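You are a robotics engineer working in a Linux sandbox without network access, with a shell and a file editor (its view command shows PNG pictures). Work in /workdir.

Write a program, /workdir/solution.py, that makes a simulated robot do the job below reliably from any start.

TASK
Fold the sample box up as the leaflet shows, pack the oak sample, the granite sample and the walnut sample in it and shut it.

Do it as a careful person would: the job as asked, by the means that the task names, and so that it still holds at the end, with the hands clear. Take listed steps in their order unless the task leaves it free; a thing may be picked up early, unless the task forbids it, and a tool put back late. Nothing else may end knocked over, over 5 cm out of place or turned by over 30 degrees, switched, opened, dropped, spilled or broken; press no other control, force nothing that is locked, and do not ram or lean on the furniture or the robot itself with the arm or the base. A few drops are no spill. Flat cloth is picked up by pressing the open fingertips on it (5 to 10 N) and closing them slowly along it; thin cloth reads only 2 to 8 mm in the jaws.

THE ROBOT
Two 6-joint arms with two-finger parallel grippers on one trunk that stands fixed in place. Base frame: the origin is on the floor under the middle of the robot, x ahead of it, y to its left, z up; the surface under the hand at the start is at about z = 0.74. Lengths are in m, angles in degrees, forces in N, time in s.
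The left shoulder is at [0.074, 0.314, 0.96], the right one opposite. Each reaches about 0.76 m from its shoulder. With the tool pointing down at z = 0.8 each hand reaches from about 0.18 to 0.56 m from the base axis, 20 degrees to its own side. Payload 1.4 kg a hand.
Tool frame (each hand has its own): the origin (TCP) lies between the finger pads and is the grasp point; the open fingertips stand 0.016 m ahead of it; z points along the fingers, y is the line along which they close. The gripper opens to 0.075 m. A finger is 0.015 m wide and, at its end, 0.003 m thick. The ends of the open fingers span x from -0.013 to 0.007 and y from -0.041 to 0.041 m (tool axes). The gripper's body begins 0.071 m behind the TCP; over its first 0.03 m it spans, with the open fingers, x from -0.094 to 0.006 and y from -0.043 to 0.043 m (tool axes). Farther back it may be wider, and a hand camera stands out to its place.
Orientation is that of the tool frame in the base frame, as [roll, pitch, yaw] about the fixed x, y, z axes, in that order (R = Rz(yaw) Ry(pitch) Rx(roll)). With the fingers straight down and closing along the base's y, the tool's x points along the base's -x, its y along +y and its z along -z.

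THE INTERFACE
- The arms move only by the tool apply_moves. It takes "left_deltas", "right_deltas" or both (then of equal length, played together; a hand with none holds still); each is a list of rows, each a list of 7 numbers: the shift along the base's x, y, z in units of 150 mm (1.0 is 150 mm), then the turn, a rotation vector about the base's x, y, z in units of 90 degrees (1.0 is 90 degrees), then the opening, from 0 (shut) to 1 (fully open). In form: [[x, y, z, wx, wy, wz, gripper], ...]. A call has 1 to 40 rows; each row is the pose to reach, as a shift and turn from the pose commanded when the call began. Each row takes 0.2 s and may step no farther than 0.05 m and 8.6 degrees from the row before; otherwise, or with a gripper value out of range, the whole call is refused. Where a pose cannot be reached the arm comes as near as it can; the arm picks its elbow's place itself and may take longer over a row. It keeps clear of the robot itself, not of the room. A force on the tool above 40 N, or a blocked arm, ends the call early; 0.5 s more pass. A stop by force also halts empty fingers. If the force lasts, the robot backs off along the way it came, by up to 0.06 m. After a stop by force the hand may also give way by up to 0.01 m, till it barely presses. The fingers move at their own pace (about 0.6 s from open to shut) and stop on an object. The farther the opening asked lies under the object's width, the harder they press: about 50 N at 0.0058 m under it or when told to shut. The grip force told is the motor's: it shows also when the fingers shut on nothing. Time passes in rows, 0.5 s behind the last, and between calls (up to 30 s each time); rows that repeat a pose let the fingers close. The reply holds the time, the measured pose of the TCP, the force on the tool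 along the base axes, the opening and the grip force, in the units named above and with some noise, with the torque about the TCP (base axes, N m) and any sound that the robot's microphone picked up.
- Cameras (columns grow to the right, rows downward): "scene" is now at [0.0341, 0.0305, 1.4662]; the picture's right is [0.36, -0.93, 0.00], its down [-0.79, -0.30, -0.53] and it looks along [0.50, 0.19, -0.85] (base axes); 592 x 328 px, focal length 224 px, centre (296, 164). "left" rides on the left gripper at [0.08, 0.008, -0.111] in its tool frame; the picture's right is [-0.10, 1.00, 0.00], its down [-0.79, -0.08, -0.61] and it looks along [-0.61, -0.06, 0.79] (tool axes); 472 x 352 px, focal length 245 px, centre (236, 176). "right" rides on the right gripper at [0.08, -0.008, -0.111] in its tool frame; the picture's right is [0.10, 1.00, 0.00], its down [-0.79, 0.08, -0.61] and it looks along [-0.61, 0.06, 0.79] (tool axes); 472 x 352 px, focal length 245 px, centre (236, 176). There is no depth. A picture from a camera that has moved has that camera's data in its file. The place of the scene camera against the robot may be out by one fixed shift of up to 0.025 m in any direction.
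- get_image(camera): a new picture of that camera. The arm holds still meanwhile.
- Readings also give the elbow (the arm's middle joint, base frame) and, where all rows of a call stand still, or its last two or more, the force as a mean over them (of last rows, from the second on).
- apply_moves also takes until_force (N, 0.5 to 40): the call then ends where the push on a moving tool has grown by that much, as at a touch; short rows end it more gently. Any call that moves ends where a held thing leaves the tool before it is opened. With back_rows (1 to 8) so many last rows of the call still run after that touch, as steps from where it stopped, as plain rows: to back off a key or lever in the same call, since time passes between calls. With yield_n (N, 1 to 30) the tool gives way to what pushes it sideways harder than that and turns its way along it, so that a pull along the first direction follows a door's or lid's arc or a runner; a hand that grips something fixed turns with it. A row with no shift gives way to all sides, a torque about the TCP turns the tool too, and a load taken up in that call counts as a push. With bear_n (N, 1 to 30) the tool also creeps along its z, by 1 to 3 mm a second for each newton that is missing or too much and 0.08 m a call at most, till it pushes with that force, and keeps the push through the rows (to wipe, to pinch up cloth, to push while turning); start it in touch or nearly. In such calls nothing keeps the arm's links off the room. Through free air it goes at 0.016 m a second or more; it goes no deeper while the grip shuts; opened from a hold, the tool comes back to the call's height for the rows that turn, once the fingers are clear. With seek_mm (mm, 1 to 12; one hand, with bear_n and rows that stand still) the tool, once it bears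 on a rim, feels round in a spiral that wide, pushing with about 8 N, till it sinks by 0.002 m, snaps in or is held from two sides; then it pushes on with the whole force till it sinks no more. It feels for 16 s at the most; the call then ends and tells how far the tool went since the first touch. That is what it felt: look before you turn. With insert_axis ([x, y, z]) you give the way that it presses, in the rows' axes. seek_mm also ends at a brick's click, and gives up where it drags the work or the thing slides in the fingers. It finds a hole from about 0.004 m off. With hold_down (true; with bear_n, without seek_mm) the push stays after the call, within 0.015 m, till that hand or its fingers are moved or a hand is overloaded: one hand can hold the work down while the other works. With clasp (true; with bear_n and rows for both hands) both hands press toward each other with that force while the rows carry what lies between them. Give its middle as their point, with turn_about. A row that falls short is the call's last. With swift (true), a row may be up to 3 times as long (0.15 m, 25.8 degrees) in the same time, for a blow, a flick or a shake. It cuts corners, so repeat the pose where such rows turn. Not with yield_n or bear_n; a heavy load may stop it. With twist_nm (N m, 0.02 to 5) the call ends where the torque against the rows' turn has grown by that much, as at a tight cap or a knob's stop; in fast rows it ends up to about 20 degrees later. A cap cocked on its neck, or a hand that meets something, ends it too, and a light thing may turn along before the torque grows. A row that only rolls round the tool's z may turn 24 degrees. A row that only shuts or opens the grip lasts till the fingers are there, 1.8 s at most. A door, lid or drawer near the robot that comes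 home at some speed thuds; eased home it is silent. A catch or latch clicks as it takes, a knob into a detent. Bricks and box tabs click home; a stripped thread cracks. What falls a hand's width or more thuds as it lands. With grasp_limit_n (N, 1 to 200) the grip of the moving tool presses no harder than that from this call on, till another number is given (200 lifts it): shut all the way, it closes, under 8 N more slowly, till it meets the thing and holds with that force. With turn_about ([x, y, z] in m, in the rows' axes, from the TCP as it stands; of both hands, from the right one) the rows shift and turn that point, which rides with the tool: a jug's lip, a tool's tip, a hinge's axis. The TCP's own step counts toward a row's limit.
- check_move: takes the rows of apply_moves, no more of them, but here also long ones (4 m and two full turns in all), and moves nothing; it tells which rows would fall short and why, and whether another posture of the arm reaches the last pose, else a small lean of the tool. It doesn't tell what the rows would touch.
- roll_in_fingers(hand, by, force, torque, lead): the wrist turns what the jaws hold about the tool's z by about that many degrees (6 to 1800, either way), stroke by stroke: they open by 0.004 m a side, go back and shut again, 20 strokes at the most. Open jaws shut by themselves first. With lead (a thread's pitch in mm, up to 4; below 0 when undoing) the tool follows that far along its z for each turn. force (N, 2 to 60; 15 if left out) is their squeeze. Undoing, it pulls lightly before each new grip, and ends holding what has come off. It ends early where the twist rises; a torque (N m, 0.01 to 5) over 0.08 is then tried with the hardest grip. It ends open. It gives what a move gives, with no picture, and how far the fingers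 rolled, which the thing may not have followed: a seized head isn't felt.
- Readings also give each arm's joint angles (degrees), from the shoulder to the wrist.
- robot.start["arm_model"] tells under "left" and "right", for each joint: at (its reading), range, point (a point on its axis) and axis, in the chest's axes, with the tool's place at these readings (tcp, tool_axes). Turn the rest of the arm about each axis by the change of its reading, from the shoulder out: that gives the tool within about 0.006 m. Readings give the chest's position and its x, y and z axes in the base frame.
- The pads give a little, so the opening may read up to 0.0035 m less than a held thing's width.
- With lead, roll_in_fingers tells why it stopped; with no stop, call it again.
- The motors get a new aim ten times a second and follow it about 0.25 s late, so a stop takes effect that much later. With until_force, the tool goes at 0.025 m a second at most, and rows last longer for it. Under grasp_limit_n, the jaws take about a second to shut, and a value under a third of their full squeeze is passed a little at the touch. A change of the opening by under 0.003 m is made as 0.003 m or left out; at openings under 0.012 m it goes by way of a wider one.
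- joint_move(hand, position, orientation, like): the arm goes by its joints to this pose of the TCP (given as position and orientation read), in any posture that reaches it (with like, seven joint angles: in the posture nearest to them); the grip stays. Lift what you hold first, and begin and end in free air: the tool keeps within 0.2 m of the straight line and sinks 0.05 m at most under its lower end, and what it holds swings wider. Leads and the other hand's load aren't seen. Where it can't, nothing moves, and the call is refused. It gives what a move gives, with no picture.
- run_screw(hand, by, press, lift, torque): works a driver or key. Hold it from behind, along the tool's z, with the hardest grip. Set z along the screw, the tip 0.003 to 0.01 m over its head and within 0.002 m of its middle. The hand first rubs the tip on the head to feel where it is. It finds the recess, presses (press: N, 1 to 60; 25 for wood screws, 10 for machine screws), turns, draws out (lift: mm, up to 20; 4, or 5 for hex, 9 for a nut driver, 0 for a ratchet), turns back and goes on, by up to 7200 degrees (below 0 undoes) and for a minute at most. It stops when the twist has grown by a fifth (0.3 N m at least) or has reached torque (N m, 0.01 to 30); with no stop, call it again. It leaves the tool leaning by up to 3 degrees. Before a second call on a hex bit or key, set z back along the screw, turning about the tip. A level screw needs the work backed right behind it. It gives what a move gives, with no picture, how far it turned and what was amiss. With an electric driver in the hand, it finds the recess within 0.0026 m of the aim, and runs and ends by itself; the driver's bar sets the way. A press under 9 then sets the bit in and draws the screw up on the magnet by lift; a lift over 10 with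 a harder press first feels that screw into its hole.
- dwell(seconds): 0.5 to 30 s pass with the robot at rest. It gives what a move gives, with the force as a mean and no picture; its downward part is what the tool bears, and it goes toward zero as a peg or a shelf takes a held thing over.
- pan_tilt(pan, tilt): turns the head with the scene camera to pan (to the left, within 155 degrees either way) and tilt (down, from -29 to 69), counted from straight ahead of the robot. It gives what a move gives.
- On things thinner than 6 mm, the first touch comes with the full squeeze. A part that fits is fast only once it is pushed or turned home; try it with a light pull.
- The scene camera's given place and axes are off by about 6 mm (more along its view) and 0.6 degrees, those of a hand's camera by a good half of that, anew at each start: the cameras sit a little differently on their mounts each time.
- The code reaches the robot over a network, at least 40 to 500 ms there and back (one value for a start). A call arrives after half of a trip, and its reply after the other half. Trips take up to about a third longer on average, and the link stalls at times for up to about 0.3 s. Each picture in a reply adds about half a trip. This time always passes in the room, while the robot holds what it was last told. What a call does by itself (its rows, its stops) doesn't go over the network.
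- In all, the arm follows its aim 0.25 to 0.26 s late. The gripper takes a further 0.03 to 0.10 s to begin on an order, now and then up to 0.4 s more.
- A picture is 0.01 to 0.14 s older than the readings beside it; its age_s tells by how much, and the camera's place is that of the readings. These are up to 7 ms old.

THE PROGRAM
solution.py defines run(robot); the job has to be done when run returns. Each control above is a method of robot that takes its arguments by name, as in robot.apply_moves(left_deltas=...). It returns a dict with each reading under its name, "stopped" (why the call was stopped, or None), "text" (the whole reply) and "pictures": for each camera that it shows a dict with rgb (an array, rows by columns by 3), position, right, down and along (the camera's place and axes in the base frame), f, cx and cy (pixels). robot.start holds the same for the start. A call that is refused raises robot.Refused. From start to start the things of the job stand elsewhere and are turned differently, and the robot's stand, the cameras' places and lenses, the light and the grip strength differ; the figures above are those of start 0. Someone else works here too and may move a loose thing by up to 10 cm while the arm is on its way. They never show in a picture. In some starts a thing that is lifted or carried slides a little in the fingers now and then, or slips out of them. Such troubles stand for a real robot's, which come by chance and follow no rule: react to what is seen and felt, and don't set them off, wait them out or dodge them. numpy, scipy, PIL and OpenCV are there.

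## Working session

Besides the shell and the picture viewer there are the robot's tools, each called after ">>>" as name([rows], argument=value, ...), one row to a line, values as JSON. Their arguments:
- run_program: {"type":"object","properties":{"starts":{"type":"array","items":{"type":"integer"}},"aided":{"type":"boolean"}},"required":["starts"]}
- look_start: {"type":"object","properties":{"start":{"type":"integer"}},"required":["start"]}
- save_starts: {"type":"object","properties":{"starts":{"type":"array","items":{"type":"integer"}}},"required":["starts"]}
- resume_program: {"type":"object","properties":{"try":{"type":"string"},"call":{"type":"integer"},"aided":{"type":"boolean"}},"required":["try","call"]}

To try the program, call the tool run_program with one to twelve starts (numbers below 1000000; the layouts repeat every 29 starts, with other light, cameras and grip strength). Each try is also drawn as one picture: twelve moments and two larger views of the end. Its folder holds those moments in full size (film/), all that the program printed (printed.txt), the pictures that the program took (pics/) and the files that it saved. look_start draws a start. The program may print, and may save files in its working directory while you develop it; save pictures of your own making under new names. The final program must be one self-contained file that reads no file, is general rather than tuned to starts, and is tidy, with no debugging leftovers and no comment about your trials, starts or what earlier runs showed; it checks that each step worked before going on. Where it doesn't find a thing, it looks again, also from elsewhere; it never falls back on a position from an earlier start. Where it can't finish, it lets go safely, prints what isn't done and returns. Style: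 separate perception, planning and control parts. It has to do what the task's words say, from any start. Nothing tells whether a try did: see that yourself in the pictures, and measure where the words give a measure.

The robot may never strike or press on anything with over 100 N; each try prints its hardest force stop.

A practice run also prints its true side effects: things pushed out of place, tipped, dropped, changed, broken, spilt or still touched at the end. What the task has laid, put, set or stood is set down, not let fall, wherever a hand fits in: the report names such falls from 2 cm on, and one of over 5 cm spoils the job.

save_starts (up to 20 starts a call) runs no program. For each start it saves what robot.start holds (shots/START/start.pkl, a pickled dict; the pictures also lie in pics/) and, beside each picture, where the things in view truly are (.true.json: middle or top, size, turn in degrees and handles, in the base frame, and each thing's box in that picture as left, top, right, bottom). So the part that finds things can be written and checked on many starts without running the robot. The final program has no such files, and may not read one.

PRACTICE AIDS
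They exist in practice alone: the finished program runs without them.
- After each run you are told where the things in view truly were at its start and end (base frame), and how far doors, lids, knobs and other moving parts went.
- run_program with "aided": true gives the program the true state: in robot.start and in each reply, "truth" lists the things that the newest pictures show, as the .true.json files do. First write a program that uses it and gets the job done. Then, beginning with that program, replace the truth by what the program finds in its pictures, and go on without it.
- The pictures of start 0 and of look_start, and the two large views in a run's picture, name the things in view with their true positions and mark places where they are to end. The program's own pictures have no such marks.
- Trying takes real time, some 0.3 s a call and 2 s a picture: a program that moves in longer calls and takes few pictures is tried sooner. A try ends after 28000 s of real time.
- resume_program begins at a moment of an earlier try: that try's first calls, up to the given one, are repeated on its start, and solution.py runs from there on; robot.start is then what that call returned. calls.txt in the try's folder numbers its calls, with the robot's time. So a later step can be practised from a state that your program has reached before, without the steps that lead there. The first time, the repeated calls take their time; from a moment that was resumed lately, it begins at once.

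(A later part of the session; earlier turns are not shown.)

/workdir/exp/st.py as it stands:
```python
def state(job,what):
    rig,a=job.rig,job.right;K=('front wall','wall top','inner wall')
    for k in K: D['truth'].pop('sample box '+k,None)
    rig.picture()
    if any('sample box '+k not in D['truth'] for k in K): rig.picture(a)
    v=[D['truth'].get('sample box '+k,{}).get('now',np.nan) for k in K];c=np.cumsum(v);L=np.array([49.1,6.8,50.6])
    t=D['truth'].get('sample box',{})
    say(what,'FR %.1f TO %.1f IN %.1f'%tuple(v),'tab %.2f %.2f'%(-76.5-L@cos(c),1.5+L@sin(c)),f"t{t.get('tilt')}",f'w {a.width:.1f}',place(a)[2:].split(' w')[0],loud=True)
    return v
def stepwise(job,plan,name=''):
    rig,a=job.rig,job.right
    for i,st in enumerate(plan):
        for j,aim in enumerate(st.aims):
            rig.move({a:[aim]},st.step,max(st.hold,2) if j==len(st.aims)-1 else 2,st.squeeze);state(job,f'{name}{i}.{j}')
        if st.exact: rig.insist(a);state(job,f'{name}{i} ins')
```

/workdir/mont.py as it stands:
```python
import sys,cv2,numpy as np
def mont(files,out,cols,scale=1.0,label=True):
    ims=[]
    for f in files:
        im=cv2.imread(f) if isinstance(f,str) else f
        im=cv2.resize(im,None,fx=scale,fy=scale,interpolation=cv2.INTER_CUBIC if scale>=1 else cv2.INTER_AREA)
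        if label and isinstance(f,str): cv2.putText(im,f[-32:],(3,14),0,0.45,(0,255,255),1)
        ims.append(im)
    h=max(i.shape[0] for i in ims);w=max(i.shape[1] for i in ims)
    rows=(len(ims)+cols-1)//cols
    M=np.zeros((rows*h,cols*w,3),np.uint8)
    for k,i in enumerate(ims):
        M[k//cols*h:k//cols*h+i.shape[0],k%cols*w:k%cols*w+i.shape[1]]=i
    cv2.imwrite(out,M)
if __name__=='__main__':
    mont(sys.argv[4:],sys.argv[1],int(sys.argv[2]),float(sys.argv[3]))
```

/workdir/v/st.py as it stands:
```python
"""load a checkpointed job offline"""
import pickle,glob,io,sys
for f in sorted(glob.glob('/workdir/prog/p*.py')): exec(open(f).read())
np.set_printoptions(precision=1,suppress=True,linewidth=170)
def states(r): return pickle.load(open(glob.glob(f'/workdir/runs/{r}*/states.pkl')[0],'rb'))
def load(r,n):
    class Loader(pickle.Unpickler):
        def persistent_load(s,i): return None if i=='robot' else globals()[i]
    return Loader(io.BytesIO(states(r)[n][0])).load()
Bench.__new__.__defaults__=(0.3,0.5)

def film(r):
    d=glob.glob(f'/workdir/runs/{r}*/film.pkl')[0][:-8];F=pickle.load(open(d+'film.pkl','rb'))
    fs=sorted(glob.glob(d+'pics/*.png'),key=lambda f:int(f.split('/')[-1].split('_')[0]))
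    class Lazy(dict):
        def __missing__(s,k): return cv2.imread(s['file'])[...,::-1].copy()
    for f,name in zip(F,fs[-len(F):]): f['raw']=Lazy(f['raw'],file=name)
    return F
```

```bash
cd /workdir; wc -l prog/*; cat prog/p6_job.py
```

```text
   294 prog/p1_geo.py
   421 prog/p2_see.py
   113 prog/p3_samples.py
   653 prog/p4_plan.py
   280 prog/p5_ctl.py
   526 prog/p6_job.py
  2287 total
# ---------------------------------------------------------------------------------------------
# The job. Each step begins with what is known of the box, and looks at what it has done.
# ---------------------------------------------------------------------------------------------

ROLLED = {'front': 90, 'top': 90, 'inner': 90, ('side', 1): 91, ('side', -1): 91,
          ('front ear', 1): 90, ('front ear', -1): 90}
# The front wall is rolled, or has sprung back with its inner wall little or much bent.
FRONT_GUESSES = [(ROLLED, {}),
                 ({'front': 45, 'top': 45, 'inner': 5}, {'front': (12, 60), 'inner': (-21, 30)}),
                 ({'front': 45, 'top': 50, 'inner': 60}, {'front': (12, 60), 'inner': (30, 75)})]
SPRUNG = {'back': 45, 'lid': 40, 'tuck': 60}
SHUT = {'back': 88, 'lid': 92, 'tuck': 90}
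FAINT, CLEAR = 0.22, 0.38


def sprung_back(top):
    """The angle at which a crease comes to rest after it has been bent to top."""
    return top * ramp(top, [90, 120, 160], [0.45, 0.52, 0.56])


class Job:
    def __init__(self, rig):
        self.rig, self.left, self.right = rig, rig.left, rig.right
        self.box, self.bench, self.guesses, self.packed = Box(None, {}), None, [], []
        self.holding = self.tucked = False
        self.way_back = []

    def steps(self):
        return [('finding the blank', self.get_ready),
                ('folding up the far side', self.fold_far_side),
                ('folding up the near side', self.fold_near_side),
                ('folding in the front ears', lambda: self.fold_ears('front ear')),
                ('rolling over the front wall', self.roll_front_wall),
                ('locking the front wall', self.lock_front_wall),
                ('folding in the back ears', lambda: self.fold_ears('back ear')),
                ('folding up the back wall', self.fold_back_wall),
                ('folding the wings and the tuck flap', self.fold_lid_flaps),
                ('setting the box out for packing', self.set_out),
                ('packing the oak sample', lambda: self.pack('oak')),
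                ('packing the granite sample', lambda: self.pack('granite')),
                ('packing the walnut sample', lambda: self.pack('walnut')),
                ('shutting the lid', self.shut)]

    # --- keeping track of the box ---

    def angle(self, name):
        return self.box.angles.get(name, 0)

    def headroom(self):
        """How high over the table the fingertips pass everything."""
        if self.box.pose is None:
            return 150
        top = 1000 * (np.concatenate(corners(self.box))[:, 2].max() - TABLE)
        return max(100, top + 45) + 15 * any(arm.laden() for arm in self.rig.arms)

    def park(self, *arms):
        for arm in arms:
            self.rig.park(arm, self.headroom())

    def search(self, unsure={}):
        """Looks all over the table for the box, with the head."""
        self.let_go()
        self.park(*self.rig.arms)
        for pan, tilt in HEAD_VIEWS:
            self.rig.call('pan_tilt', pan=pan, tilt=tilt)
            picture = self.rig.picture()
            fit = track_box([picture], find_box(picture, self.box.angles, unsure), unsure, 12)
            if convincing(fit) and (self.bench or find_bench(picture)):
                self.box = fit.box
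                return picture
        raise Trouble('the box is nowhere to be seen')

    def view(self, arm, plans):
        plan = self.rig.choose(arm, plans, self.headroom())
        self.rig.travel(arm, plan[0].aims[0], self.headroom())
        return self.rig.picture(arm)

    def look(self, unsure={}, u=0, *others):
        """Looks at the box, about the point u of its middle line, and measures the unsure angles.

        others are further guesses: changed angles and their unsure ranges.
        """
        guesses = self.guesses or [({}, unsure), *others]
        for _ in range(2):
            point, yaw = apply(self.box.pose, [u / 1000, 0, 0]), heading(self.box.pose[:, 0])
            pictures = [self.view(self.right, survey_views(self.right.chain, point, yaw + by))
                        for by in (90, 0)]
            fit = best_fit(pictures, [track_box(pictures, bent(self.box, angles), ranges)
                                      for angles, ranges in guesses])
            if convincing(fit):
                self.box = fit.box
                return
            self.search(unsure)
        raise Trouble('the box does not look as it should')

    def approach(self, arm, planner):
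        """Brings the hand to the start of a plan, and makes sure that the box is still there."""
        sure = False
        for _ in range(4):
            plan = self.rig.choose(arm, planner(self.box), self.headroom())
            hover = plan[0].aims[0]
            self.rig.travel(arm, hover, max(self.headroom(), tip_height(hover) + 30))
            arm.trim()
            picture = self.rig.picture(arm)
            for sample in self.packed:
                picture.cover(picture.free, apply(self.box.pose @ sample, SAMPLE_CORNERS), 0)
            fit = refit_box([picture], self.box, 2, (6, 4, 3, 2))
            if fit.share > 0.4 and apart(fit.box.pose, self.box.pose)[0] < 6:
                return moved(plan, fit.box.pose @ inverse(self.box.pose))
            if sure:
                return plan
            before = self.box.pose
            if arm is self.left:
                self.park(self.left)
                self.look()
                self.park(self.right)
            else:
                self.look()
            sure = apart(before, self.box.pose)[0] < 6
        raise Trouble('the box keeps moving')

    def work(self, planner):
        """Carries out a plan with the right hand, and tells whether it went to its end."""
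        plan = self.approach(self.right, planner)
        try:
            self.rig.perform(self.right, plan)
        except Halted:
            self.rig.back_off(self.right)
            return False
        return True

    # --- getting ready ---

    def calibrate(self, arm, point, slack):
        pictures = []
        for view in CALIBRATION_VIEWS[arm.name]:
            for plan in calibration_views(arm.chain, point, view):
                if arm.chain.follows([plan[0].aims[0].T], arm.last.q):
                    self.rig.travel(arm, plan[0].aims[0])
                    pictures.append(self.rig.picture(arm))
                    break
        self.park(arm)
        return calibrate_arm(arm.nominal, pictures, self.box, slack)

    def get_ready(self):
        """Finds the blank and the bench, and calibrates the right arm and the head on the blank."""
        self.search()
        before = self.box.pose
        result = self.calibrate(self.right, before[:3, 3], 20)
        picture = self.search()
        if result is None or apart(before, self.box.pose)[0] > 8:
            raise Trouble('the right hand sees the blank unclearly')
        offsets, self.box = result
        self.right.correct(offsets)
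        self.rig.head_error = picture.error(fit_camera(picture, self.box, 40).cameras[0])
        picture.correct(self.rig.head_error)
        self.bench = find_bench(picture)
        if self.bench is None:
            raise Trouble('the edges of the table are not seen')
        self.tucked = under_shirt(self.box, self.bench) is not None

    def calibrate_left(self):
        self.park(self.right)
        result = self.calibrate(self.left, apply(self.box.pose, [0.13, 0, 0]), 0.7)
        before = self.box.pose
        self.look()
        if result is None or apart(before, self.box.pose)[0] > 5:
            raise Trouble('the left hand sees the box unclearly')
        self.left.correct(result[0])

    # --- placing and holding the box ---

    def slide_to(self, goal, slack=15):
        for _ in range(4):
            distance, angle = apart(self.box.pose, goal)
            if distance < slack and angle < 6:
                return
            self.let_go()
            planner = drag_plans if self.angle('floor') > 10 else slide_plans
            if self.work(lambda box: planner(box, goal)):
                self.box = Box(goal, self.box.angles)
            self.look()
        raise Trouble('the box does not slide to its place')

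    def tug(self, point):
        """The left hand holds the shirt, while the right one tugs harder till the blank comes."""
        def come(since):
            return pose(way * (way @ (self.right.T - since.T)[:3, 3]))

        plan = self.approach(self.right, lambda box: tug_plans(box, point))
        self.rig.perform(self.right, plan[:3])
        start, tugs, leave = self.right.last.aim, plan[3].aims, plan[4:]
        way = unit(tugs[-1].force)
        *pin, braces = self.rig.choose(self.left, pin_plans(self.bench, point, way))
        self.rig.travel(self.left, pin[0].aims[0], self.headroom())
        self.holding = True
        with contextlib.suppress(Halted):
            self.rig.perform(self.left, pin)
            for tug, brace in zip(tugs, braces.aims):
                tug = tug._replace(T=come(start) @ tug.T)
                self.rig.move({self.right: [tug], self.left: [brace]}, 10, 2)
                if -way @ self.right.load[:3] < 6:
                    break
        leave = moved(leave, come(leave[0].aims[0]))
        self.rig.move({self.right: leave[0].aims[:1], self.left: pin[-1].aims[:1]})
        self.rig.perform(self.right, leave)

    def free_from_shirt(self):
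        """Keeps a blank that was tucked into the shirt's edge from taking the shirt along."""
        for _ in range(3):
            point = under_shirt(self.box, self.bench)
            if not self.tucked or point is None:
                return
            self.tug(point)
            self.bench = find_bench(self.search()) or self.bench
            self.look()

    def hold_lid(self):
        if self.left.mount is None:
            self.calibrate_left()
        if self.left.adrift:
            self.let_go()
        if not self.holding:
            plan = self.approach(self.left, lambda box: hold_plans(self.left.chain, box))
            self.holding = True
            self.rig.perform(self.left, plan)

    def let_go(self):
        if self.holding:
            self.holding = False
            self.rig.move({self.left: [lifted(self.left.last.aim, h) for h in (0, 40)]}, 15)
            self.park(self.left)

    # --- folding ---

    def fold_flap(self, name, top, enough, middle, flip, u):
        """Overbends a flap, pass by pass, till it stays up far enough.

        middle is the place along its crease, flip the camera's side and u where to look.
        """
        for count in range(9):
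            start = self.angle(name)
            if start >= enough:
                return
            pinch = Pinch(name, start, top, count % 3 if start < 9 else 0)
            self.work(lambda box: pinch.plans(box, middle, flip))
            unsure = {name: (pinch.start - 6, max(start, sprung_back(pinch.top)) + 25)}
            if pinch.top > 90:
                unsure.update({ear: (-45, 10) for ear in NAMES if PANELS[ear].parent == name})
            self.look(unsure, u)
            if start > enough - 12:
                top += 2
        if self.angle(name) < enough - 4:
            raise Trouble('a flap does not stay up')

    def fold_far_side(self):
        """The side is first raised where the blank lies, to have a handle for sliding it."""
        self.fold_flap(('side', -1), 132, 56, 0, -1, 0)
        self.free_from_shirt()
        self.slide_to(place_for_sides(self.bench), 25)
        self.fold_flap(('side', -1), 157, 84, 0, -1, 0)

    def fold_near_side(self):
        self.slide_to(place_for_sides(self.bench), 25)
        self.fold_flap(('side', 1), 157, 84, 0, 1, 0)

    def steady(self, slack):
        """Has the box in its place for the walls, with the left hand on its lid."""
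        self.slide_to(place_for_walls(self.bench), slack)
        self.hold_lid()

    def fold_ears(self, kind):
        self.steady(15)
        for name in (kind, 1), (kind, -1):
            for top in (158, 162, 166, 170):
                if self.angle(name) < 76:
                    self.steady(20)
                    unsure = {name: (self.angle(name) - 10, 115), ('side', name[1]): (75, 100)}
                    self.work(lambda box: ear_plans(self.right.chain, box, name, top))
                    self.look(unsure, 40 if kind == 'back ear' else -40)
            if self.angle(name) < 76:
                raise Trouble('an ear does not stay in')

    def raise_front_wall(self):
        for _ in range(4):
            self.steady(22)
            if self.angle('top') + self.angle('inner') > 33:
                return
            self.work(lambda box: front_plans(box, raise_plan))
            self.box = bent(self.box, {'front': 45, 'top': 42, 'inner': 3})
            self.look({'front': (0, 66), 'top': (0, 66)}, -50, ({'top': 0}, {'front': (0, 66)}))
        raise Trouble('the front wall does not stay up')

    def roll_front_wall(self):
        """From now on and till its tabs are home, the wall may spring open at any time."""
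        for _ in range(5):
            if self.angle('front') > 80:
                return
            self.raise_front_wall()
            self.work(lambda box: front_plans(box, roll_plan))
            self.guesses = FRONT_GUESSES
            self.look(u=-30)
        raise Trouble('the inner wall does not stay in')

    def lock_front_wall(self):
        for _ in range(4):
            self.roll_front_wall()
            self.hold_lid()
            self.work(click_plans)
            self.look(u=-30)
            if self.angle('front') > 80:
                if 'click' in self.rig.sounds:
                    self.guesses = []
                    return
                self.work(seat_plans)
                self.look(u=-30)
        raise Trouble('the tabs do not click home')

    def fold_back_wall(self):
        """Leaves the lid flat on the table, with the tray tipped up on the creased back wall."""
        self.let_go()
        for top in (92, 92, 96):
            if self.angle('floor') > 28:
                return
            self.work(lambda box: back_wall_plans(box, top))
            self.box = bent(self.box, {'floor': 40, 'back': 0})
            self.look({'floor': (0, 60)}, 110, ({'floor': 0, 'back': 40}, {'back': (0, 60)}))
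        if self.angle('floor') <= 28:
            raise Trouble('the back wall does not stay up')

    def fold_lid_flaps(self):
        self.slide_to(shift(5, -10) @ place_for_walls(self.bench), 18)
        for s in (1, -1):
            self.fold_flap(('wing', s), 166, 90, 208, s, 200)
        self.fold_flap('tuck', 120, 55, 30, 1, 240)

    def set_out(self):
        """Sets the tray on its floor where both hands reach it."""
        goal = place_for_packing(self.bench)
        for _ in range(4):
            distance, angle = apart(self.box.pose, goal)
            if distance < 22 and angle < 8 and self.angle('floor') < 4:
                return
            opening = self.angle('floor') + self.angle('back')
            if self.work(lambda box: carry_plans(box, goal)):
                self.box = Box(goal, self.box.angles)
            self.box = bent(self.box, {'floor': 0, 'back': opening})
            self.look({'back': (20, 60)}, 40, ({'floor': opening, 'back': 0}, {'floor': (20, 60)}))
        raise Trouble('the box does not stand where it should')

    # --- packing and shutting ---

    def only(self, arm):
        """Takes the other hand out of the way."""
        self.park(self.left if arm is self.right else self.right)
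        return arm

    def nearer_hand(self, point):
        return self.left if point[1] > 0 else self.right

    def peer(self, point, asides=(0, 30, -30)):
        """A close picture of a point."""
        arm = self.only(self.nearer_hand(point))
        return self.view(arm, sample_views(arm.chain, point, asides))

    def locate(self, name, points):
        """Looks about one point after the other. What may be the sample gets a second look."""
        kind, best = name if name == 'oak' else MATERIAL[name], Sample(None, FAINT)
        others = [self.box.pose @ sample for sample in self.packed]
        for point in points:
            first = self.peer(point)
            guess = find_sample(first, kind, point, others)
            if guess.score > best.score and at_hand(guess.pose[:3, 3]):
                pictures = [first, self.peer(guess.pose[:3, 3], (35, -35, 20, -20, 0))]
                sample = match_sample(pictures, kind, guess.pose, 30, span(0, 6, 3),
                                      (-BOARD, 0, 6, 12, 18, 24), others=others)
                best = max(best, sample, key=lambda s: s.score)
            if best.score > CLEAR:
                break
        if best.pose is None:
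            raise Trouble(f'the {name} sample is nowhere to be seen')
        return best

    def hand_for(self, sample):
        """The hand that takes a sample most easily and can also put it in, if there is one."""
        def first(plans):
            return next((plan for plan in plans if within_reach(arm.chain, arm.last.q, plan)), None)

        for most, arm in itertools.product((1, 3, 6, 9), (self.right, self.left)):
            plan = first(pick_plans(arm.chain, self.box, sample, most))
            if plan and first(put_plans(arm.chain, self.box, held_pose(plan, sample), self.packed)):
                return arm
        return None

    def draw_near(self, arm, sample):
        plan = self.rig.choose(arm, draw_plans(arm.chain, sample), self.headroom())
        self.rig.travel(arm, plan[0].aims[0], self.headroom())
        self.rig.perform(arm, plan)

    def pick_up(self, arm, material, sample, sure):
        """Returns where the sample lies in the tool frame, or None if it has not been taken."""
        plan = self.rig.choose(arm, pick_plans(arm.chain, self.box, sample), self.headroom())
        self.rig.travel(arm, plan[0].aims[0], self.headroom())
        arm.trim()
        picture = self.rig.picture(arm)
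        seen = match_sample([picture], material, sample, 20, span(0, 6, 2), span(3, 12, 3))
        there = seen.score > FAINT and np.linalg.norm((seen.pose - sample)[:2, 3]) < 0.017
        if not (there or sure):
            return None
        aimed = moved(plan, seen.pose @ inverse(sample)) if there else plan
        self.rig.perform(arm, aimed[:2])
        take, lift = moved(aimed[2:], shift(z=arm.held_up() + 4 - FEEL))
        self.way_back = [lift.aims[-1], lift.aims[0], take.aims[-1]]
        self.rig.perform(arm, [take])
        if not arm.laden():
            self.rig.back_off(arm)
            return None
        self.rig.perform(arm, [lift])
        return held_pose(plan, sample)

    def put_in(self, arm, material, held):
        """Sets the sample down in the tray, and returns where it is seen or else was felt to be."""
        plan = self.approach(arm, lambda box: put_plans(arm.chain, box, held, self.packed))
        self.rig.perform(arm, plan[:2])
        felt = arm.laden() and abs(arm.held_up()) < 8
        self.rig.perform(arm, plan[2:])
        place = plan[1].aims[0].T @ held
        place = on_table(*place[:2, 3], heading(place[:, 0]), place[2, 3])
        picture = self.peer((place + self.box.pose)[:3, 3] / 2)
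        seen = match_sample([picture], material, place, 24, span(0, 15, 3), pull=0.002)
        return seen if seen.score > FAINT else Sample(place, CLEAR * felt)

    def put_back(self, arm):
        """Frees a hand after trouble. A sample in its jaws goes back to where it came from."""
        if arm.laden() and self.way_back:
            with contextlib.suppress(Halted):
                self.rig.travel(arm, self.way_back[0], self.headroom())
                self.rig.move({arm: self.way_back[1:]}, 8, 2)
        self.rig.back_off(arm)

    def fetch(self, material, sample, sure):
        """Takes a sample to the tray, or at least nearer. Returns what is then known of it."""
        able = self.hand_for(sample)
        arm = self.only(able or self.nearer_hand(sample[:3, 3]))
        try:
            if not able:
                self.draw_near(arm, sample)
            elif (held := self.pick_up(arm, material, sample, sure)) is not None:
                return self.put_in(arm, material, held)
        except Trouble:
            self.put_back(arm)
            sample = arm.T
            self.park(self.left)
            self.look({'back': (0, 60)}, 40)
        return Sample(sample, 0)

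    def pack(self, name):
        """A sample that has been moved or has slipped is first sought where it was last."""
        last = []
        for _ in range(7):
            sample = self.locate(name, last + SEARCH_POINTS)
            sure = sample.score > CLEAR and any(
                np.linalg.norm(point[:2] - sample.pose[:2, 3]) < 0.008 for point in last)
            if not in_tray(self.box, sample.pose):
                sample = self.fetch(MATERIAL[name], sample.pose, sure)
            if sample.score > FAINT and in_tray(self.box, sample.pose):
                self.packed.append(inverse(self.box.pose) @ sample.pose)
                return
            last = [np.r_[sample.pose[:2, 3], TABLE]]
        raise Trouble(f'the {name} sample does not get into the tray')

    def shut(self):
        for _ in range(4):
            self.only(self.right)
            plans = {self.right: self.approach(self.right, tuck_plans),
                     self.left: self.rig.choose(self.left, lid_plans(self.box), self.headroom())}
            self.rig.travel(self.left, plans[self.left][0].aims[0], self.headroom())
            try:
                self.rig.perform_together(plans)
            except Halted:
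                for arm in plans:
                    self.rig.back_off(arm)
            self.park(self.left)
            self.box = bent(self.box, SPRUNG)
            self.look({'back': (25, 90), 'lid': (0, 90)}, 0, (SHUT, {'lid': (66, 96)}))
            if self.angle('back') > 80 and self.angle('back') + self.angle('lid') > 170:
                return
        raise Trouble('the lid does not stay shut')

    # --- trouble ---

    def withdraw(self):
        """Lets go of everything and takes the hands away."""
        self.let_go()
        for arm in self.rig.arms:
            if arm.last.aim.width < 1 < arm.width:
                self.put_back(arm)
        self.park(*self.rig.arms)

    def attempt(self, step):
        """Does a step. After trouble it clears the view, looks anew and tries again."""
        for left in (2, 1, 0):
            try:
                return step()
            except Trouble as trouble:
                if not left:
                    raise
                print(f'Trying again, because {trouble}.')
                self.withdraw()
                if self.bench:
                    self.look()


def run(robot):
    job = Job(Rig(robot))
    steps = job.steps()
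    try:
        while steps:
            job.attempt(steps[0][1])
            del steps[0]
    except Trouble as trouble:
        print(f'Stopped because {trouble}. Not done: ' + ', '.join(what for what, _ in steps) + '.')
    try:
        job.withdraw()
    except Trouble as trouble:
        print(f'The hands are not parked, because {trouble}.')
```

```bash
cd /workdir; ls runs/103_start208/pics | tail -75 | tr '\n' ' '; echo; sed -n 640,704p runs/103_start208/calls.txt | cut -c1-200 | tr '\n' ';'; echo; cat v/show.py | head -40; cat rs.sh; cat mk.sh
```

```text
726_right.png 729_right.json 729_right.png 732_right.json 732_right.png 739_right.json 739_right.png 742_right.json 742_right.png 745_right.json 745_right.png 754_right.json 754_right.png 757_right.json 757_right.png 761_left.json 761_left.png 764_left.json 764_left.png 768_right.json 768_right.png 775_right.json 775_right.png 783_right.json 783_right.png 787_left.json 787_left.png 791_right.json 791_right.png 794_right.json 794_right.png 801_right.json 801_right.png 804_right.json 804_right.png 807_right.json 807_right.png 810_scene.json 810_scene.png 812_scene.json 812_scene.png 814_scene.json 814_scene.png 816_scene.json 816_scene.png 818_scene.json 818_scene.png 824_right.json 824_right.png 827_right.json 827_right.png 830_scene.json 830_scene.png 832_scene.json 832_scene.png 834_scene.json 834_scene.png 836_scene.json 836_scene.png 838_scene.json 838_scene.png 841_right.json 841_right.png 844_right.json 844_right.png 847_scene.json 847_scene.png 849_scene.json 849_scene.png 851_scene.json 851_scene.png 853_scene.json 853_scene.png 855_scene.json 855_scene.png 
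640 1457.4 s check_move;641 1459.8 s apply_moves;642 1460.1 s get_image;643 1460.6 s check_move;644 1464.4 s apply_moves;645 1464.7 s get_image;646 1465.5 s check_move;647 1471.0 s apply_moves;648 1471.3 s get_image;649 1475.2 s apply_moves;650 1477.8 s apply_moves;651 1484.9 s apply_moves;652 1485.2 s check_move;653 1487.5 s apply_moves;654 1488.0 s get_image;655 1488.5 s check_move;656 1492.3 s apply_moves;657 1492.6 s get_image;658 1493.5 s check_move;659 1498.9 s apply_moves;660 1499.2 s get_image;661 1503.2 s apply_moves;662 1505.4 s apply_moves;663 1513.9 s apply_moves;664 1514.2 s check_move;665 1516.8 s apply_moves;666 1517.1 s get_image;667 1517.6 s check_move;668 1521.4 s apply_moves;669 1521.7 s get_image;670 1522.6 s check_move;671 1528.0 s apply_moves;672 1528.3 s get_image;673 1532.3 s apply_moves;674 1534.5 s apply_moves;675 1541.9 s apply_moves;676 1542.2 s check_move;677 1544.4 s apply_moves;678 1544.7 s get_image;679 1545.2 s check_move;680 1549.0 s apply_moves;681 1549.3 s get_image;682 1550.1 s check_move;683 1553.1 s apply_moves;684 1553.4 s get_image;685 1555.4 s apply_moves;686 1557.8 s apply_moves;687 1560.0 s apply_moves;688 1565.5 s apply_moves;689 1567.5 s apply_moves;690 1569.1 s apply_moves;691 1569.4 s check_move;692 1574.2 s apply_moves;693 1574.5 s get_image;694 1575.0 s check_move;695 1578.8 s apply_moves;696 1579.1 s get_image;697 1585.1 s apply_moves;698 1585.4 s check_move;699 1588.4 s apply_moves;700 1588.7 s get_image;701 1591.0 s check_move;702 1593.2 s apply_moves;703 1593.5 s get_image;704 1597.1 s apply_moves;
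"""show.py cols scale run:n,n,.. ...  -> v/a.png, with matched samples outlined"""
exec(open('/workdir/v/st.py').read())
sys.path.insert(0,'/workdir')
from mont import mont
ims=[]
for a in sys.argv[3:]:
    r,ns=a.split(':');F=film(r)
    for n in map(int,ns.split(',')):
        f=min(F,key=lambda f:abs(f['n']-n))
        i=(255*(f['raw']['rgb'][...,::-1]/255.)**0.7).astype('u1').copy();p=Picture(f['raw'],f['grey']);p.T=f['T']
        for s in f.get('samples',[]):
            for x,y in p.pixels(apply(inverse(p.T)@s[4],SAMPLE_CORNERS[1::2])): cv2.circle(i,(int(x),int(y)),2,(0,255,0),-1)
        i=i[::-1,::-1].copy() if f['cam']!='scene' else cv2.resize(i[:,60:532],(472,352))
        cv2.putText(i,f"{r[-3:]}:{f['n']} {f['cam'][0]}",(3,14),0,0.5,(0,255,255),1);ims.append(i)
mont(ims,'/workdir/v/a.png',int(sys.argv[1]),float(sys.argv[2]))
#!/bin/bash
# rs.sh run call [run call ...]
cd /workdir; python3 - "$@" <<'P'
import pickle,glob,sys
out=[]
for r,n in zip(sys.argv[1::2],map(int,sys.argv[2::2])):
    d=glob.glob(f'runs/{r}*')[0];m=pickle.load(open(d+'/states.pkl','rb'));assert n in m,sorted(m)
    t=[float(l.split()[1]) for l in open(d+'/calls.txt') if l.split()[0]==str(n)][0];out.append((t,n,m))
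pickle.dump(out,open('resume.pkl','wb'))
P
#!/bin/bash
# mk.sh [final | python lines appended after the practice layer]
cd /workdir
if [ "$1" = final ]; then cat prog/p*.py > solution.py; else cat prog/p*.py dbg.py > solution.py; for l in "$@"; do if [ -f "$l" ]; then cat "$l"; else echo "$l"; fi >> solution.py; done; fi
python3 -m py_compile solution.py
```

```bash
cd /workdir; cat prog/p5_ctl.py; grep -n "TUGS" -A60 prog/p4_plan.py | head -130
```

```text
# ---------------------------------------------------------------------------------------------
# Control
# ---------------------------------------------------------------------------------------------

STIFFNESS = np.array([80, 80, 80, 11, 11, 10])
FRICTION_LAG = np.radians([0.3, 0.7, 0.5, 0.4, 0.55, 0.45])
MOST_GIVE = 90
Row = namedtuple('Row', 'command aim q way')


class Halted(Trouble):
    """A move has ended early."""


def bridge(command, row, step=48):
    """The rows that lead from a command to a row, none of them too long."""
    count = int(np.ceil(max(1, *np.divide(apart(row.command, command), (step, 8.4)))))
    return [row._replace(command=blend(command, row.command, (k + 1) / count))
            for k in range(count)]


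class Arm:
    """Turns aims into commands that allow for the arm's offsets, softness and friction."""

    def __init__(self, name, start):
        self.name = name
        chest = from_axes(start['chest position'], start['chest axes'])
        self.nominal = self.chain = Chain(start['arm_model'][name], chest)
        self.mount, self.bias, self.squeeze, self.adrift = None, np.zeros(6), HARDEST, False
        self.read(start)
        self.last = Row(self.told, Aim(self.T, self.width), self.q, np.zeros(6))

    def read(self, reply):
        def reading(name):
            return np.array(reply[f'{self.name}_{name}'])

        R = Rotation.from_euler('xyz', reading('orientation'), degrees=True).as_matrix()
        self.told = pose(reading('position'), R)
        self.load = np.r_[reading('ft_force'), reading('wrist_torque')]
        self.width = 1000 * float(reading('gripper_width'))
        self.q = self.nominal.solve(self.told, np.radians(reading('joint angles'))[JOINTS])[0]
        self.T, self.J, self.joints = self.chain.forward(self.q)

    def laden(self):
        """Whether the jaws are shut on something as wide as a sample."""
        return bool(self.last.aim.width == 0 and abs(self.width - SAMPLE_SIZE[1]) < 6)

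    def held_up(self):
        """How far the tool has stayed above its aim."""
        return 1000 * (self.T - self.last.aim.T)[2, 3]

    def correct(self, offsets):
        self.chain, self.mount = self.nominal.corrected(offsets), nudge(offsets[12:])
        self.T, self.J, self.joints = self.chain.forward(self.q)
        aim = self.last.aim._replace(T=self.chain.forward(self.last.q)[0])
        self.last = self.last._replace(aim=aim)

    def lose_track(self, stopped):
        """Starts anew from the readings, after a move that has not gone as commanded."""
        sprung = self.nominal.forward(self.q - self.J.T @ self.load / STIFFNESS)[0]
        self.last = Row(self.told if stopped else sprung, Aim(self.T, self.last.aim.width), self.q,
                        self.last.way)
        self.adrift = True

    def regain_track(self):
        """At rest in free air, tells the true command from how far the tool is off its aim."""
        wanted, command = self.nominal.forward(self.last.q)[0], self.last.command
        R = self.told[:3, :3] @ wanted[:3, :3].T @ command[:3, :3]
        command = pose(command[:3, 3] + self.told[:3, 3] - wanted[:3, 3], R)
        self.last, self.adrift = self.last._replace(command=command), False

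    def bend(self, aim, q):
        """How far the joints give under an aim's load."""
        return self.chain.forward(q)[1].T @ np.r_[aim.force, aim.torque] / STIFFNESS

    def bearable(self, aims):
        """Eases the loads of a stroke that would end with its command far beyond the tool."""
        q = self.chain.solve(aims[-1].T, self.last.q)[0]
        give = apart(self.chain.forward(q + self.bend(aims[-1], q))[0], aims[-1].T)[0]
        return [loaded(aim, MOST_GIVE / max(give, MOST_GIVE)) for aim in aims]

    def rows_to(self, before, aim, q):
        way = np.clip(before.way + 3 * (q - before.q) / FRICTION_LAG, -1, 1)
        joints = q + self.bias + way * FRICTION_LAG + self.bend(aim, q)
        command = self.nominal.forward(np.clip(joints, *(self.chain.range + [0.005, -0.005]).T))[0]
        return bridge(before.command, Row(command, aim, q, way))

    def straight_rows(self, aims, step, after=None):
        rows = [after or self.last]
        for aim in aims:
            start = rows[-1].aim
            sizes = (*apart(aim.T, start.T), np.linalg.norm(aim.force - start.force))
            limits = step, min(7, 0.4 * step + 2), 6
            count = int(np.ceil(max(1, *np.divide(sizes, limits)) - 1e-6))
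            for s in np.arange(1, count + 1) / count:
                between = Aim(blend(start.T, aim.T, s),
                              *(a + s * (b - a) for a, b in zip(start[1:], aim[1:])))
                q, reached = self.chain.solve(between.T, rows[-1].q)
                if not reached:
                    raise Halted(f'the {self.name} hand cannot follow its path')
                rows += self.rows_to(rows[-1], between, q)
        return rows[1:]

    def swing_rows(self, aim, after):
        goal, reached = self.chain.search(aim.T, after.q)
        if not reached:
            raise Halted(f'the {self.name} hand cannot get there')
        way = [self.chain.forward(q)[0] for q in np.linspace(after.q, goal, 9)]
        pace = np.max([np.divide(apart(A, B), (44, 7.6)) for A, B in zip(way, way[1:])])
        count, rows = int(8 * pace) + 1, [after]
        for s in np.arange(1, count + 1) / count:
            q = after.q + s * (goal - after.q)
            width = ramp(s, [0.2, 0.8], [after.aim.width, aim.width])
            rows += self.rows_to(rows[-1], Aim(self.chain.forward(q)[0], width), q)
        return rows[1:]

    def route_rows(self, aim, height):
        """The way to an aim on which the fingertips pass everything so high over the table."""
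        self.bias = np.zeros(6)
        rows = self.straight_rows([aloft(self.chain, self.last.q, self.last.aim, height)], 40)
        rows += self.swing_rows(aloft(self.chain, rows[-1].q, aim, height), rows[-1])
        return rows + self.straight_rows([aim], 15, rows[-1])

    def trim(self):
        """At rest in free air, learns how far the arm is still off its aim."""
        self.bias = self.bias + self.last.q - self.q

    def deltas(self, rows):
        sent, turned, out = self.last.command, np.zeros(3), []
        for row in rows:
            short = unspin(row.command[:3, :3] @ sent[:3, :3].T)
            long = short - 2 * np.pi * unit(short + 1e-9)
            turned = min((short, long), key=lambda way: np.linalg.norm(way - turned))
            out.append(np.r_[(row.command - sent)[:3, 3] / 0.15, turned / (np.pi / 2),
                             np.clip(row.aim.width / OPEN, 0, 1)].tolist())
        return out


class Rig:
    """The robot's two arms, its cameras and its microphone."""

    def __init__(self, robot):
        self.robot = robot
        self.arms = self.left, self.right = Arm('left', robot.start), Arm('right', robot.start)
        self.greys, self.head_error, self.sounds = {}, None, ''

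    def call(self, control, **arguments):
        try:
            reply = getattr(self.robot, control)(**arguments)
        except self.robot.Refused as refusal:
            raise Halted(str(refusal)) from None
        if 'left_position' in reply:
            for arm in self.arms:
                arm.read(reply)
        self.sounds += ''.join(line for line in reply['text'].splitlines() if 'heard' in line)
        return reply

    def picture(self, arm=None):
        """A picture from the camera on an arm, or from the one on the head."""
        camera = arm.name if arm else 'scene'
        picture = Picture(self.call('get_image', camera=camera)['pictures'][camera],
                          self.greys.get(camera))
        self.greys[camera] = picture.grey
        if arm:
            picture.q, picture.mount = arm.q, inverse(arm.told) @ picture.T
            picture.T = arm.T @ picture.mount @ (np.eye(4) if arm.mount is None else arm.mount)
        elif self.head_error is None:
            picture.spread = np.array([15] * 3 + [0.5] * 3)
        else:
            picture.correct(self.head_error)
        for other in self.arms:
            hulls = hand_hulls(other.T, other.width) + [apply(other.T, LOAD)] * other.laden()
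            for hull in hulls + ([] if other is arm else link_hulls(other.T, other.joints)):
                picture.cover(picture.free, hull, 0, 8 if other.mount is None else 3)
        return picture

    def play(self, rows, hold=1, squeeze=HARDEST):
        """Plays rows for one arm or both, and holds the last one."""
        count = max(map(len, rows.values())) + hold
        rows = {arm: own + own[-1:] * (count - len(own)) for arm, own in rows.items()}
        for first in range(0, count, 40):
            part = {arm: own[first:first + 40] for arm, own in rows.items()}
            arguments = {f'{arm.name}_deltas': arm.deltas(own) for arm, own in part.items()}
            if any(arm.squeeze != squeeze for arm in part):
                arguments['grasp_limit_n'] = squeeze
            reply = self.call('apply_moves', **arguments)
            for arm, own in part.items():
                arm.last, arm.squeeze = own[-1], squeeze
            if reply['stopped']:
                return self.recover(reply, {arm: own[first:] for arm, own in rows.items()}, squeeze)
            for arm in part:
                if f'{arm.name} hand out of reach' in reply['text']:
                    arm.lose_track(False)
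                    raise Halted('a hand has fallen short')

    def recover(self, reply, rows, squeeze):
        """A stop slackens both arms. The idle one takes up its hold again, and the other goes on
        if all that has happened is that its half-open jaws have lost touch with a flap."""
        number = int((re.findall(r'in row (\d+)', reply['text']) or [40])[0])
        rows = {arm: own[min(number, len(own)) - 1:] for arm, own in rows.items()}
        holds = {arm: bridge(arm.told, arm.last, 12) for arm in self.arms if arm not in rows}
        half_open = any(own[0].aim.width for own in rows.values())
        goes_on = half_open and 'left the tool' in reply['stopped']
        for arm in self.arms:
            arm.last = (rows[arm][0] if arm in rows else arm.last)._replace(command=arm.told)
            if arm in rows and not goes_on:
                arm.lose_track(True)
        if holds:
            self.play(holds)
        if not goes_on:
            raise Halted(reply['stopped'])
        self.play({arm: bridge(arm.last.command, own[0]) + own[1:] for arm, own in rows.items()},
                  0, squeeze)

    def move(self, paths, step=25, hold=1, squeeze=HARDEST):
        rows = {arm: arm.straight_rows(arm.bearable(aims), step) for arm, aims in paths.items()}
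        self.play(rows, hold, squeeze)

    def clear(self, arm, plan, height):
        """Whether the robot finds that a plan keeps clear of its body and its other arm."""
        rows = arm.route_rows(plan[0].aims[0], height)
        some = list(np.linspace(0, len(rows) - 1, 8))
        for stroke in plan:
            rows += arm.straight_rows([loaded(aim, 1.25) for aim in stroke.aims], 40, rows[-1])
            some.append(len(rows) - 1)
        some += list(np.linspace(some[7], some[-1], 40 - len(some)))
        deltas = arm.deltas([rows[i] for i in sorted(set(map(round, some)))])
        return 'fall short' not in self.call('check_move', **{f'{arm.name}_deltas': deltas})['text']

    def choose(self, arm, plans, height=0):
        """The first plan that the arm can get to and carry out."""
        for plan in plans:
            if within_reach(arm.chain, arm.last.q, plan) and self.clear(arm, plan, height):
                return plan
        raise Trouble(f'the {arm.name} hand cannot get there')

    def perform(self, arm, plan):
        for stroke in plan:
            if stroke.aims:
                self.move({arm: stroke.aims}, stroke.step, stroke.hold, stroke.squeeze)
            if stroke.exact:
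                self.insist(arm)
            if stroke.firm and arm.held_up() < -12:
                raise Halted('what the hand presses on gives way')

    def perform_together(self, plans):
        for strokes in zip(*plans.values()):
            paths = {arm: stroke.aims for arm, stroke in zip(plans, strokes) if stroke.aims}
            self.move(paths, 10, 2)

    def insist(self, arm):
        """Pushes and presses harder till the tool is at its aim, or deeper."""
        for tries in (3, 2, 1, 0):
            aim = arm.last.aim
            miss = np.minimum(1000 * (aim.T - arm.T)[:3, 3], [np.inf, np.inf, 0])
            force = aim.force + [0.4, 0.4, 1.2] * miss
            if not tries or np.linalg.norm(miss) < 3.5 or np.linalg.norm(force) > 28:
                break
            self.move({arm: [aim._replace(force=force)]}, hold=2, squeeze=arm.squeeze)
        if np.linalg.norm(miss) > 12:
            raise Halted('the hand is held up')

    def travel(self, arm, aim, height=0):
        self.play({arm: arm.route_rows(aim, height)}, 1 + 2 * arm.adrift)
        if arm.adrift:
            arm.regain_track()
            self.move({arm: [aim]})

    def park(self, arm, height):
        if apart(arm.last.aim.T, PARK[arm.name])[0] > 20:
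            self.travel(arm, Aim(PARK[arm.name], arm.last.aim.width), height)

    def back_off(self, arm):
        """Opens the jaws a little and draws the hand out upward."""
        T, width = arm.last.aim.T, min(arm.width + 20, OPEN)
        self.move({arm: [Aim(T, width)]}, hold=3)
        ways = (Aim(tilted(arm.chain, up(T, 55), deg), width) for deg in (0, 8, -8, 16, 24))
        self.perform(arm, self.choose(arm, ([Stroke([way], 12)] for way in ways)))


197:TUGS = ((80, 0, 8), (10, 20, 14), (10, 26, 18), (10, 29, 19), (10, 29, 19))
198-
199-
200-def place_for_sides(bench):
201-    """Both side walls lie clear of the robot's body and of the other things."""
202-    y = min(bench.right + 0.14, bench.shirt - 0.34)
203-    return on_table(ramp(y, [-0.47, -0.42], [0.375, 0.395]), y, 48)
204-
205-
206-def place_for_walls(bench):
207-    """The lid points to the left hand, and the inner wall overhangs the table's right edge."""
208-    y = min(bench.right + 0.145, bench.shirt - 0.33)
209-    x, yaw = (ramp(y, [-0.47, -0.42, -0.37], at) for at in ([0.36, 0.38, 0.39], [75, 83, 89]))
210-    return on_table(max(x, bench.front + 0.11), y, yaw)
211-
212-
213-def place_for_packing(bench):
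214-    """Both hands reach the tray."""
215-    return on_table(max(0.35, bench.front + 0.07), min(bench.shirt - 0.12, -0.16), 90)
216-
217-
218-def hold_plans(chain, box):
219-    """Presses the lid on the table with the shut fingers, leaning out of the other hand's way."""
220-    point = apply(box.pose, [0.258, 0, 0.004])
221-    for lean, aside in ((40, 20), (40, 10), (44, 10), (44, 0)):
222-        T = pointing(point, chain.bearing(pose(point)) - aside, lean)
223-        yield [Stroke([tips(up(T, 70)), tips(up(T, 8)), tips(T), tips(T, force=-18 * Z)], 15)]
224-
225-
226-def pin_plans(bench, point, way):
227-    """Presses the shirt on the table beyond a point, and braces it against tugs along a way.
228-
229-    The hand leans against the tugs, since the arm is stiffest along its fingers.
230-    """
231-    x = np.clip(point[0], bench.shirt_front + 0.04, bench.shirt_back - 0.04)
232-    for lean, beyond, yaw in itertools.product((28, 18, 5), (30, 60, 90, 120), (-90, -60, -30)):
233-        T = on_table(x, point[1]) @ shift(0, beyond, 14) @ turn(X, lean) @ attitude(yaw)
234-        yield [Stroke([tips(up(T, 70)), tips(up(T, 26))]),
235-               Stroke([tips(T), tips(T, 0, -4 * way - 25 * Z)], 15),
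236:               Stroke([tips(T, 0, -brace * way - 25 * Z) for _, _, brace in TUGS])]
237-
238-
239-def take_strokes(grip, width=30):
240-    return [Stroke([tips(up(grip @ shift(z=-50), 20), width), tips(grip @ shift(z=-50), width),
241-                    tips(grip, width)]),
242-            Stroke([tips(grip, w) for w in (width / 2, 0)], hold=4)]
243-
244-
245-def leave_strokes(grip, width=30):
246-    return [Stroke([tips(grip, w) for w in np.linspace(0, width, 5)[1:]], hold=2),
247-            Stroke([tips(grip @ shift(z=-60), width)])]
248-
249-
250-def slide_plans(box, goal):
251-    """Takes the box by its far side wall and slides it to a pose.
252-
253-    It is turned a little short of its goal, so that the lid sweeps clear of the other things.
254-    """
255-    yaw, outward = heading(box.pose[:, 0]), 35 * cos(box.angles['side', -1])
256-    for short, pitch in itertools.product((0.03, 0), (0, -15, 15, -30)):
257-        grip = shift(30, -101.5 - outward, 22) @ attitude(pitch=pitch)
258-        x, y = goal[:2, 3] - [0, short]
259-        way = [on_table(x, y, yaw), on_table(x, y, heading(goal[:, 0])), goal]
260-        yield [*take_strokes(box.pose @ grip, 50),
261-               Stroke([tips(up(T @ grip, 1)) for T in way], 12, 2), *leave_strokes(goal @ grip, 50)]
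262-
263-
264-def tug_plans(box, point):
265-    """Takes the blank by its far side wall, leans over and tugs it away from a point of it."""
266-    def on_wall(angle, lean, height=0):
267-        return (box.pose @ shift(along, -101.5 - 24 * cos(angle), 24 * sin(angle) + height)
268-                @ attitude(0, lean, pitch))
269-
270-    u, v, _ = 1000 * apply(inverse(box.pose), point)
271-    in_line = np.clip(u - (120 + v) * box.pose[1, 0] / box.pose[1, 1], -50, 50)
272-    for lean, along, pitch in itertools.product((58, 50, 42, 30), (in_line, 30), (0, -15, 15, -30)):
273-        grip, leaning = on_wall(box.angles['side', -1], 30), on_wall(90 - lean, lean, 25)
274-        way = unit((grip[:3, 3] - point) * [1, 1, 0])
275:        tugs = [tips(shift(*by * way) @ leaning, 0, force * way) for by, force, _ in TUGS]
276-        yield [*take_strokes(grip, 44), Stroke([tips(leaning)], 12), Stroke(tugs),
277-               *moved([Stroke([tips(leaning), tips(grip)], 12), *leave_strokes(grip, 44)],
278-                      shift(*100 * way))]
279-
280-
281-def tray_grip(box, tipped):
282-    """The grip on the far side wall when the tray is tipped so far about its back crease."""
283-    return box.pose @ turn(Y, tipped, BACK_CREASE) @ shift(-10, -101.5, 16) @ attitude(pitch=35)
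284-
285-
286-def twisted(box, deg, about):
287-    return Box(box.pose @ turn(Z, deg, about), box.angles)
288-
289-
290-def back_wall_plans(box, top):
291-    """Creases the back wall by tipping the tray up over the lid, and lets it come back.
292-
293-    Meanwhile the box is twisted on the table as far as the hand needs it.
294-    """
295-    def tipping(angle, twist, share=1):
296-        now = twisted(start, twist, BACK_CREASE)
297-        return tips(tray_grip(now, angle), 0, -3 * share * Z,
298-                    0.3 * share * min(angle / 20, 1) * now.pose[:3, 1])
299-
300-    twists = itertools.product((0, 5, 10, 15, 20), (0, 10, 20, 30, 40), (0, 5, 10, 15))
301-    for first, most, last in sorted(twists, key=lambda t: 2 * t[0] + t[1] + 2 * t[2]):
302-        start, tipped = twisted(box, -first, (-10, -101.5, 0)), box.angles.get('floor', 0)
303-        there = [tipping(a, (first + most) * a / top) for a in np.linspace(tipped, top, 24)]
304-        back = [tipping((0.44 + 0.56 * s) * top, first + last + s * (most - last), s)
305-                for s in np.linspace(1, 0, 13)]
306-        yield [*take_strokes(tray_grip(start, tipped), 40), Stroke(there, hold=12),
307-               Stroke(back, hold=2), *leave_strokes(back[-1].T @ shift(z=TIP))]
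308-
309-
310-def drag_plans(box, goal):
311-    """Takes the tipped tray by its far side wall and drags the box to a pose, the lid down."""
312-    for twist in (0, 3, 5):
313-        first, last = (tray_grip(place, box.angles['floor'])
314-                       for place in (box, twisted(Box(goal, {}), twist, BACK_CREASE)))
315-        yield [*take_strokes(first, 40), Stroke([tips(last)], 12, 2), *leave_strokes(last)]
316-
317-
318-def carry_plans(box, goal):
319-    """Takes the tray by its far side wall, levels it and sets it down at a pose."""
320-    tipped, there = box.angles.get('floor', 0), Box(goal, {})
321-    for twist in (0, 5, 10, 15, 20):
322-        start = twisted(box, -twist, (-10, -101.5, 0))
323-        lower = [tips(tray_grip(start, a)) for a in np.linspace(tipped, min(tipped, 10), 6)]
324-        over = tips(up(tray_grip(there, min(tipped, 6)), 10))
325-        yield [*take_strokes(tray_grip(start, tipped), 40), Stroke(lower),
326-               Stroke([lifted(lower[-1], 6), over, tips(tray_grip(there, 0), force=-2 * Z)], 15, 2),
```

>>> look_start(start=210)

```text
clock: 0.0
left_position: [0.3608, 0.4725, 0.9531]
left_orientation: [179.0, 0.3, -179.8]
left_ft_force: [1.0, -0.2, -1.3]
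left_wrist_torque: [0.04, -0.01, 0.01]
left_gripper_width: 0.075
left_grip_force: 0.1
left_joint angles: [-26.3, 24.7, 0.0, 80.5, 74.1, 90.8, -26.1]
left_elbow: [0.1771, 0.3579, 1.2]
right_position: [0.344, -0.2718, 0.993]
right_orientation: [179.5, 0.4, 179.9]
right_ft_force: [0.2, -0.7, -0.7]
right_wrist_torque: [0.0, -0.01, 0.01]
right_gripper_width: 0.075
right_grip_force: 0.2
right_joint angles: [4.7, 12.1, 0.0, 88.1, 79.3, 89.6, 4.8]
right_elbow: [0.135, -0.2939, 1.2181]
chest position: [0.0001, 0.0001, 0.9599]
chest axes: [[1.0, -0.0004, 0.0], [0.0004, 1.0, 0.0], [0.0, 0.0, 1.0]]
head pan, tilt: [-10.1, 59.2]
pictures: runs/104_start210/pics/000_scene.png, runs/104_start210/pics/000_right.png, runs/104_start210/pics/000_left.png
```

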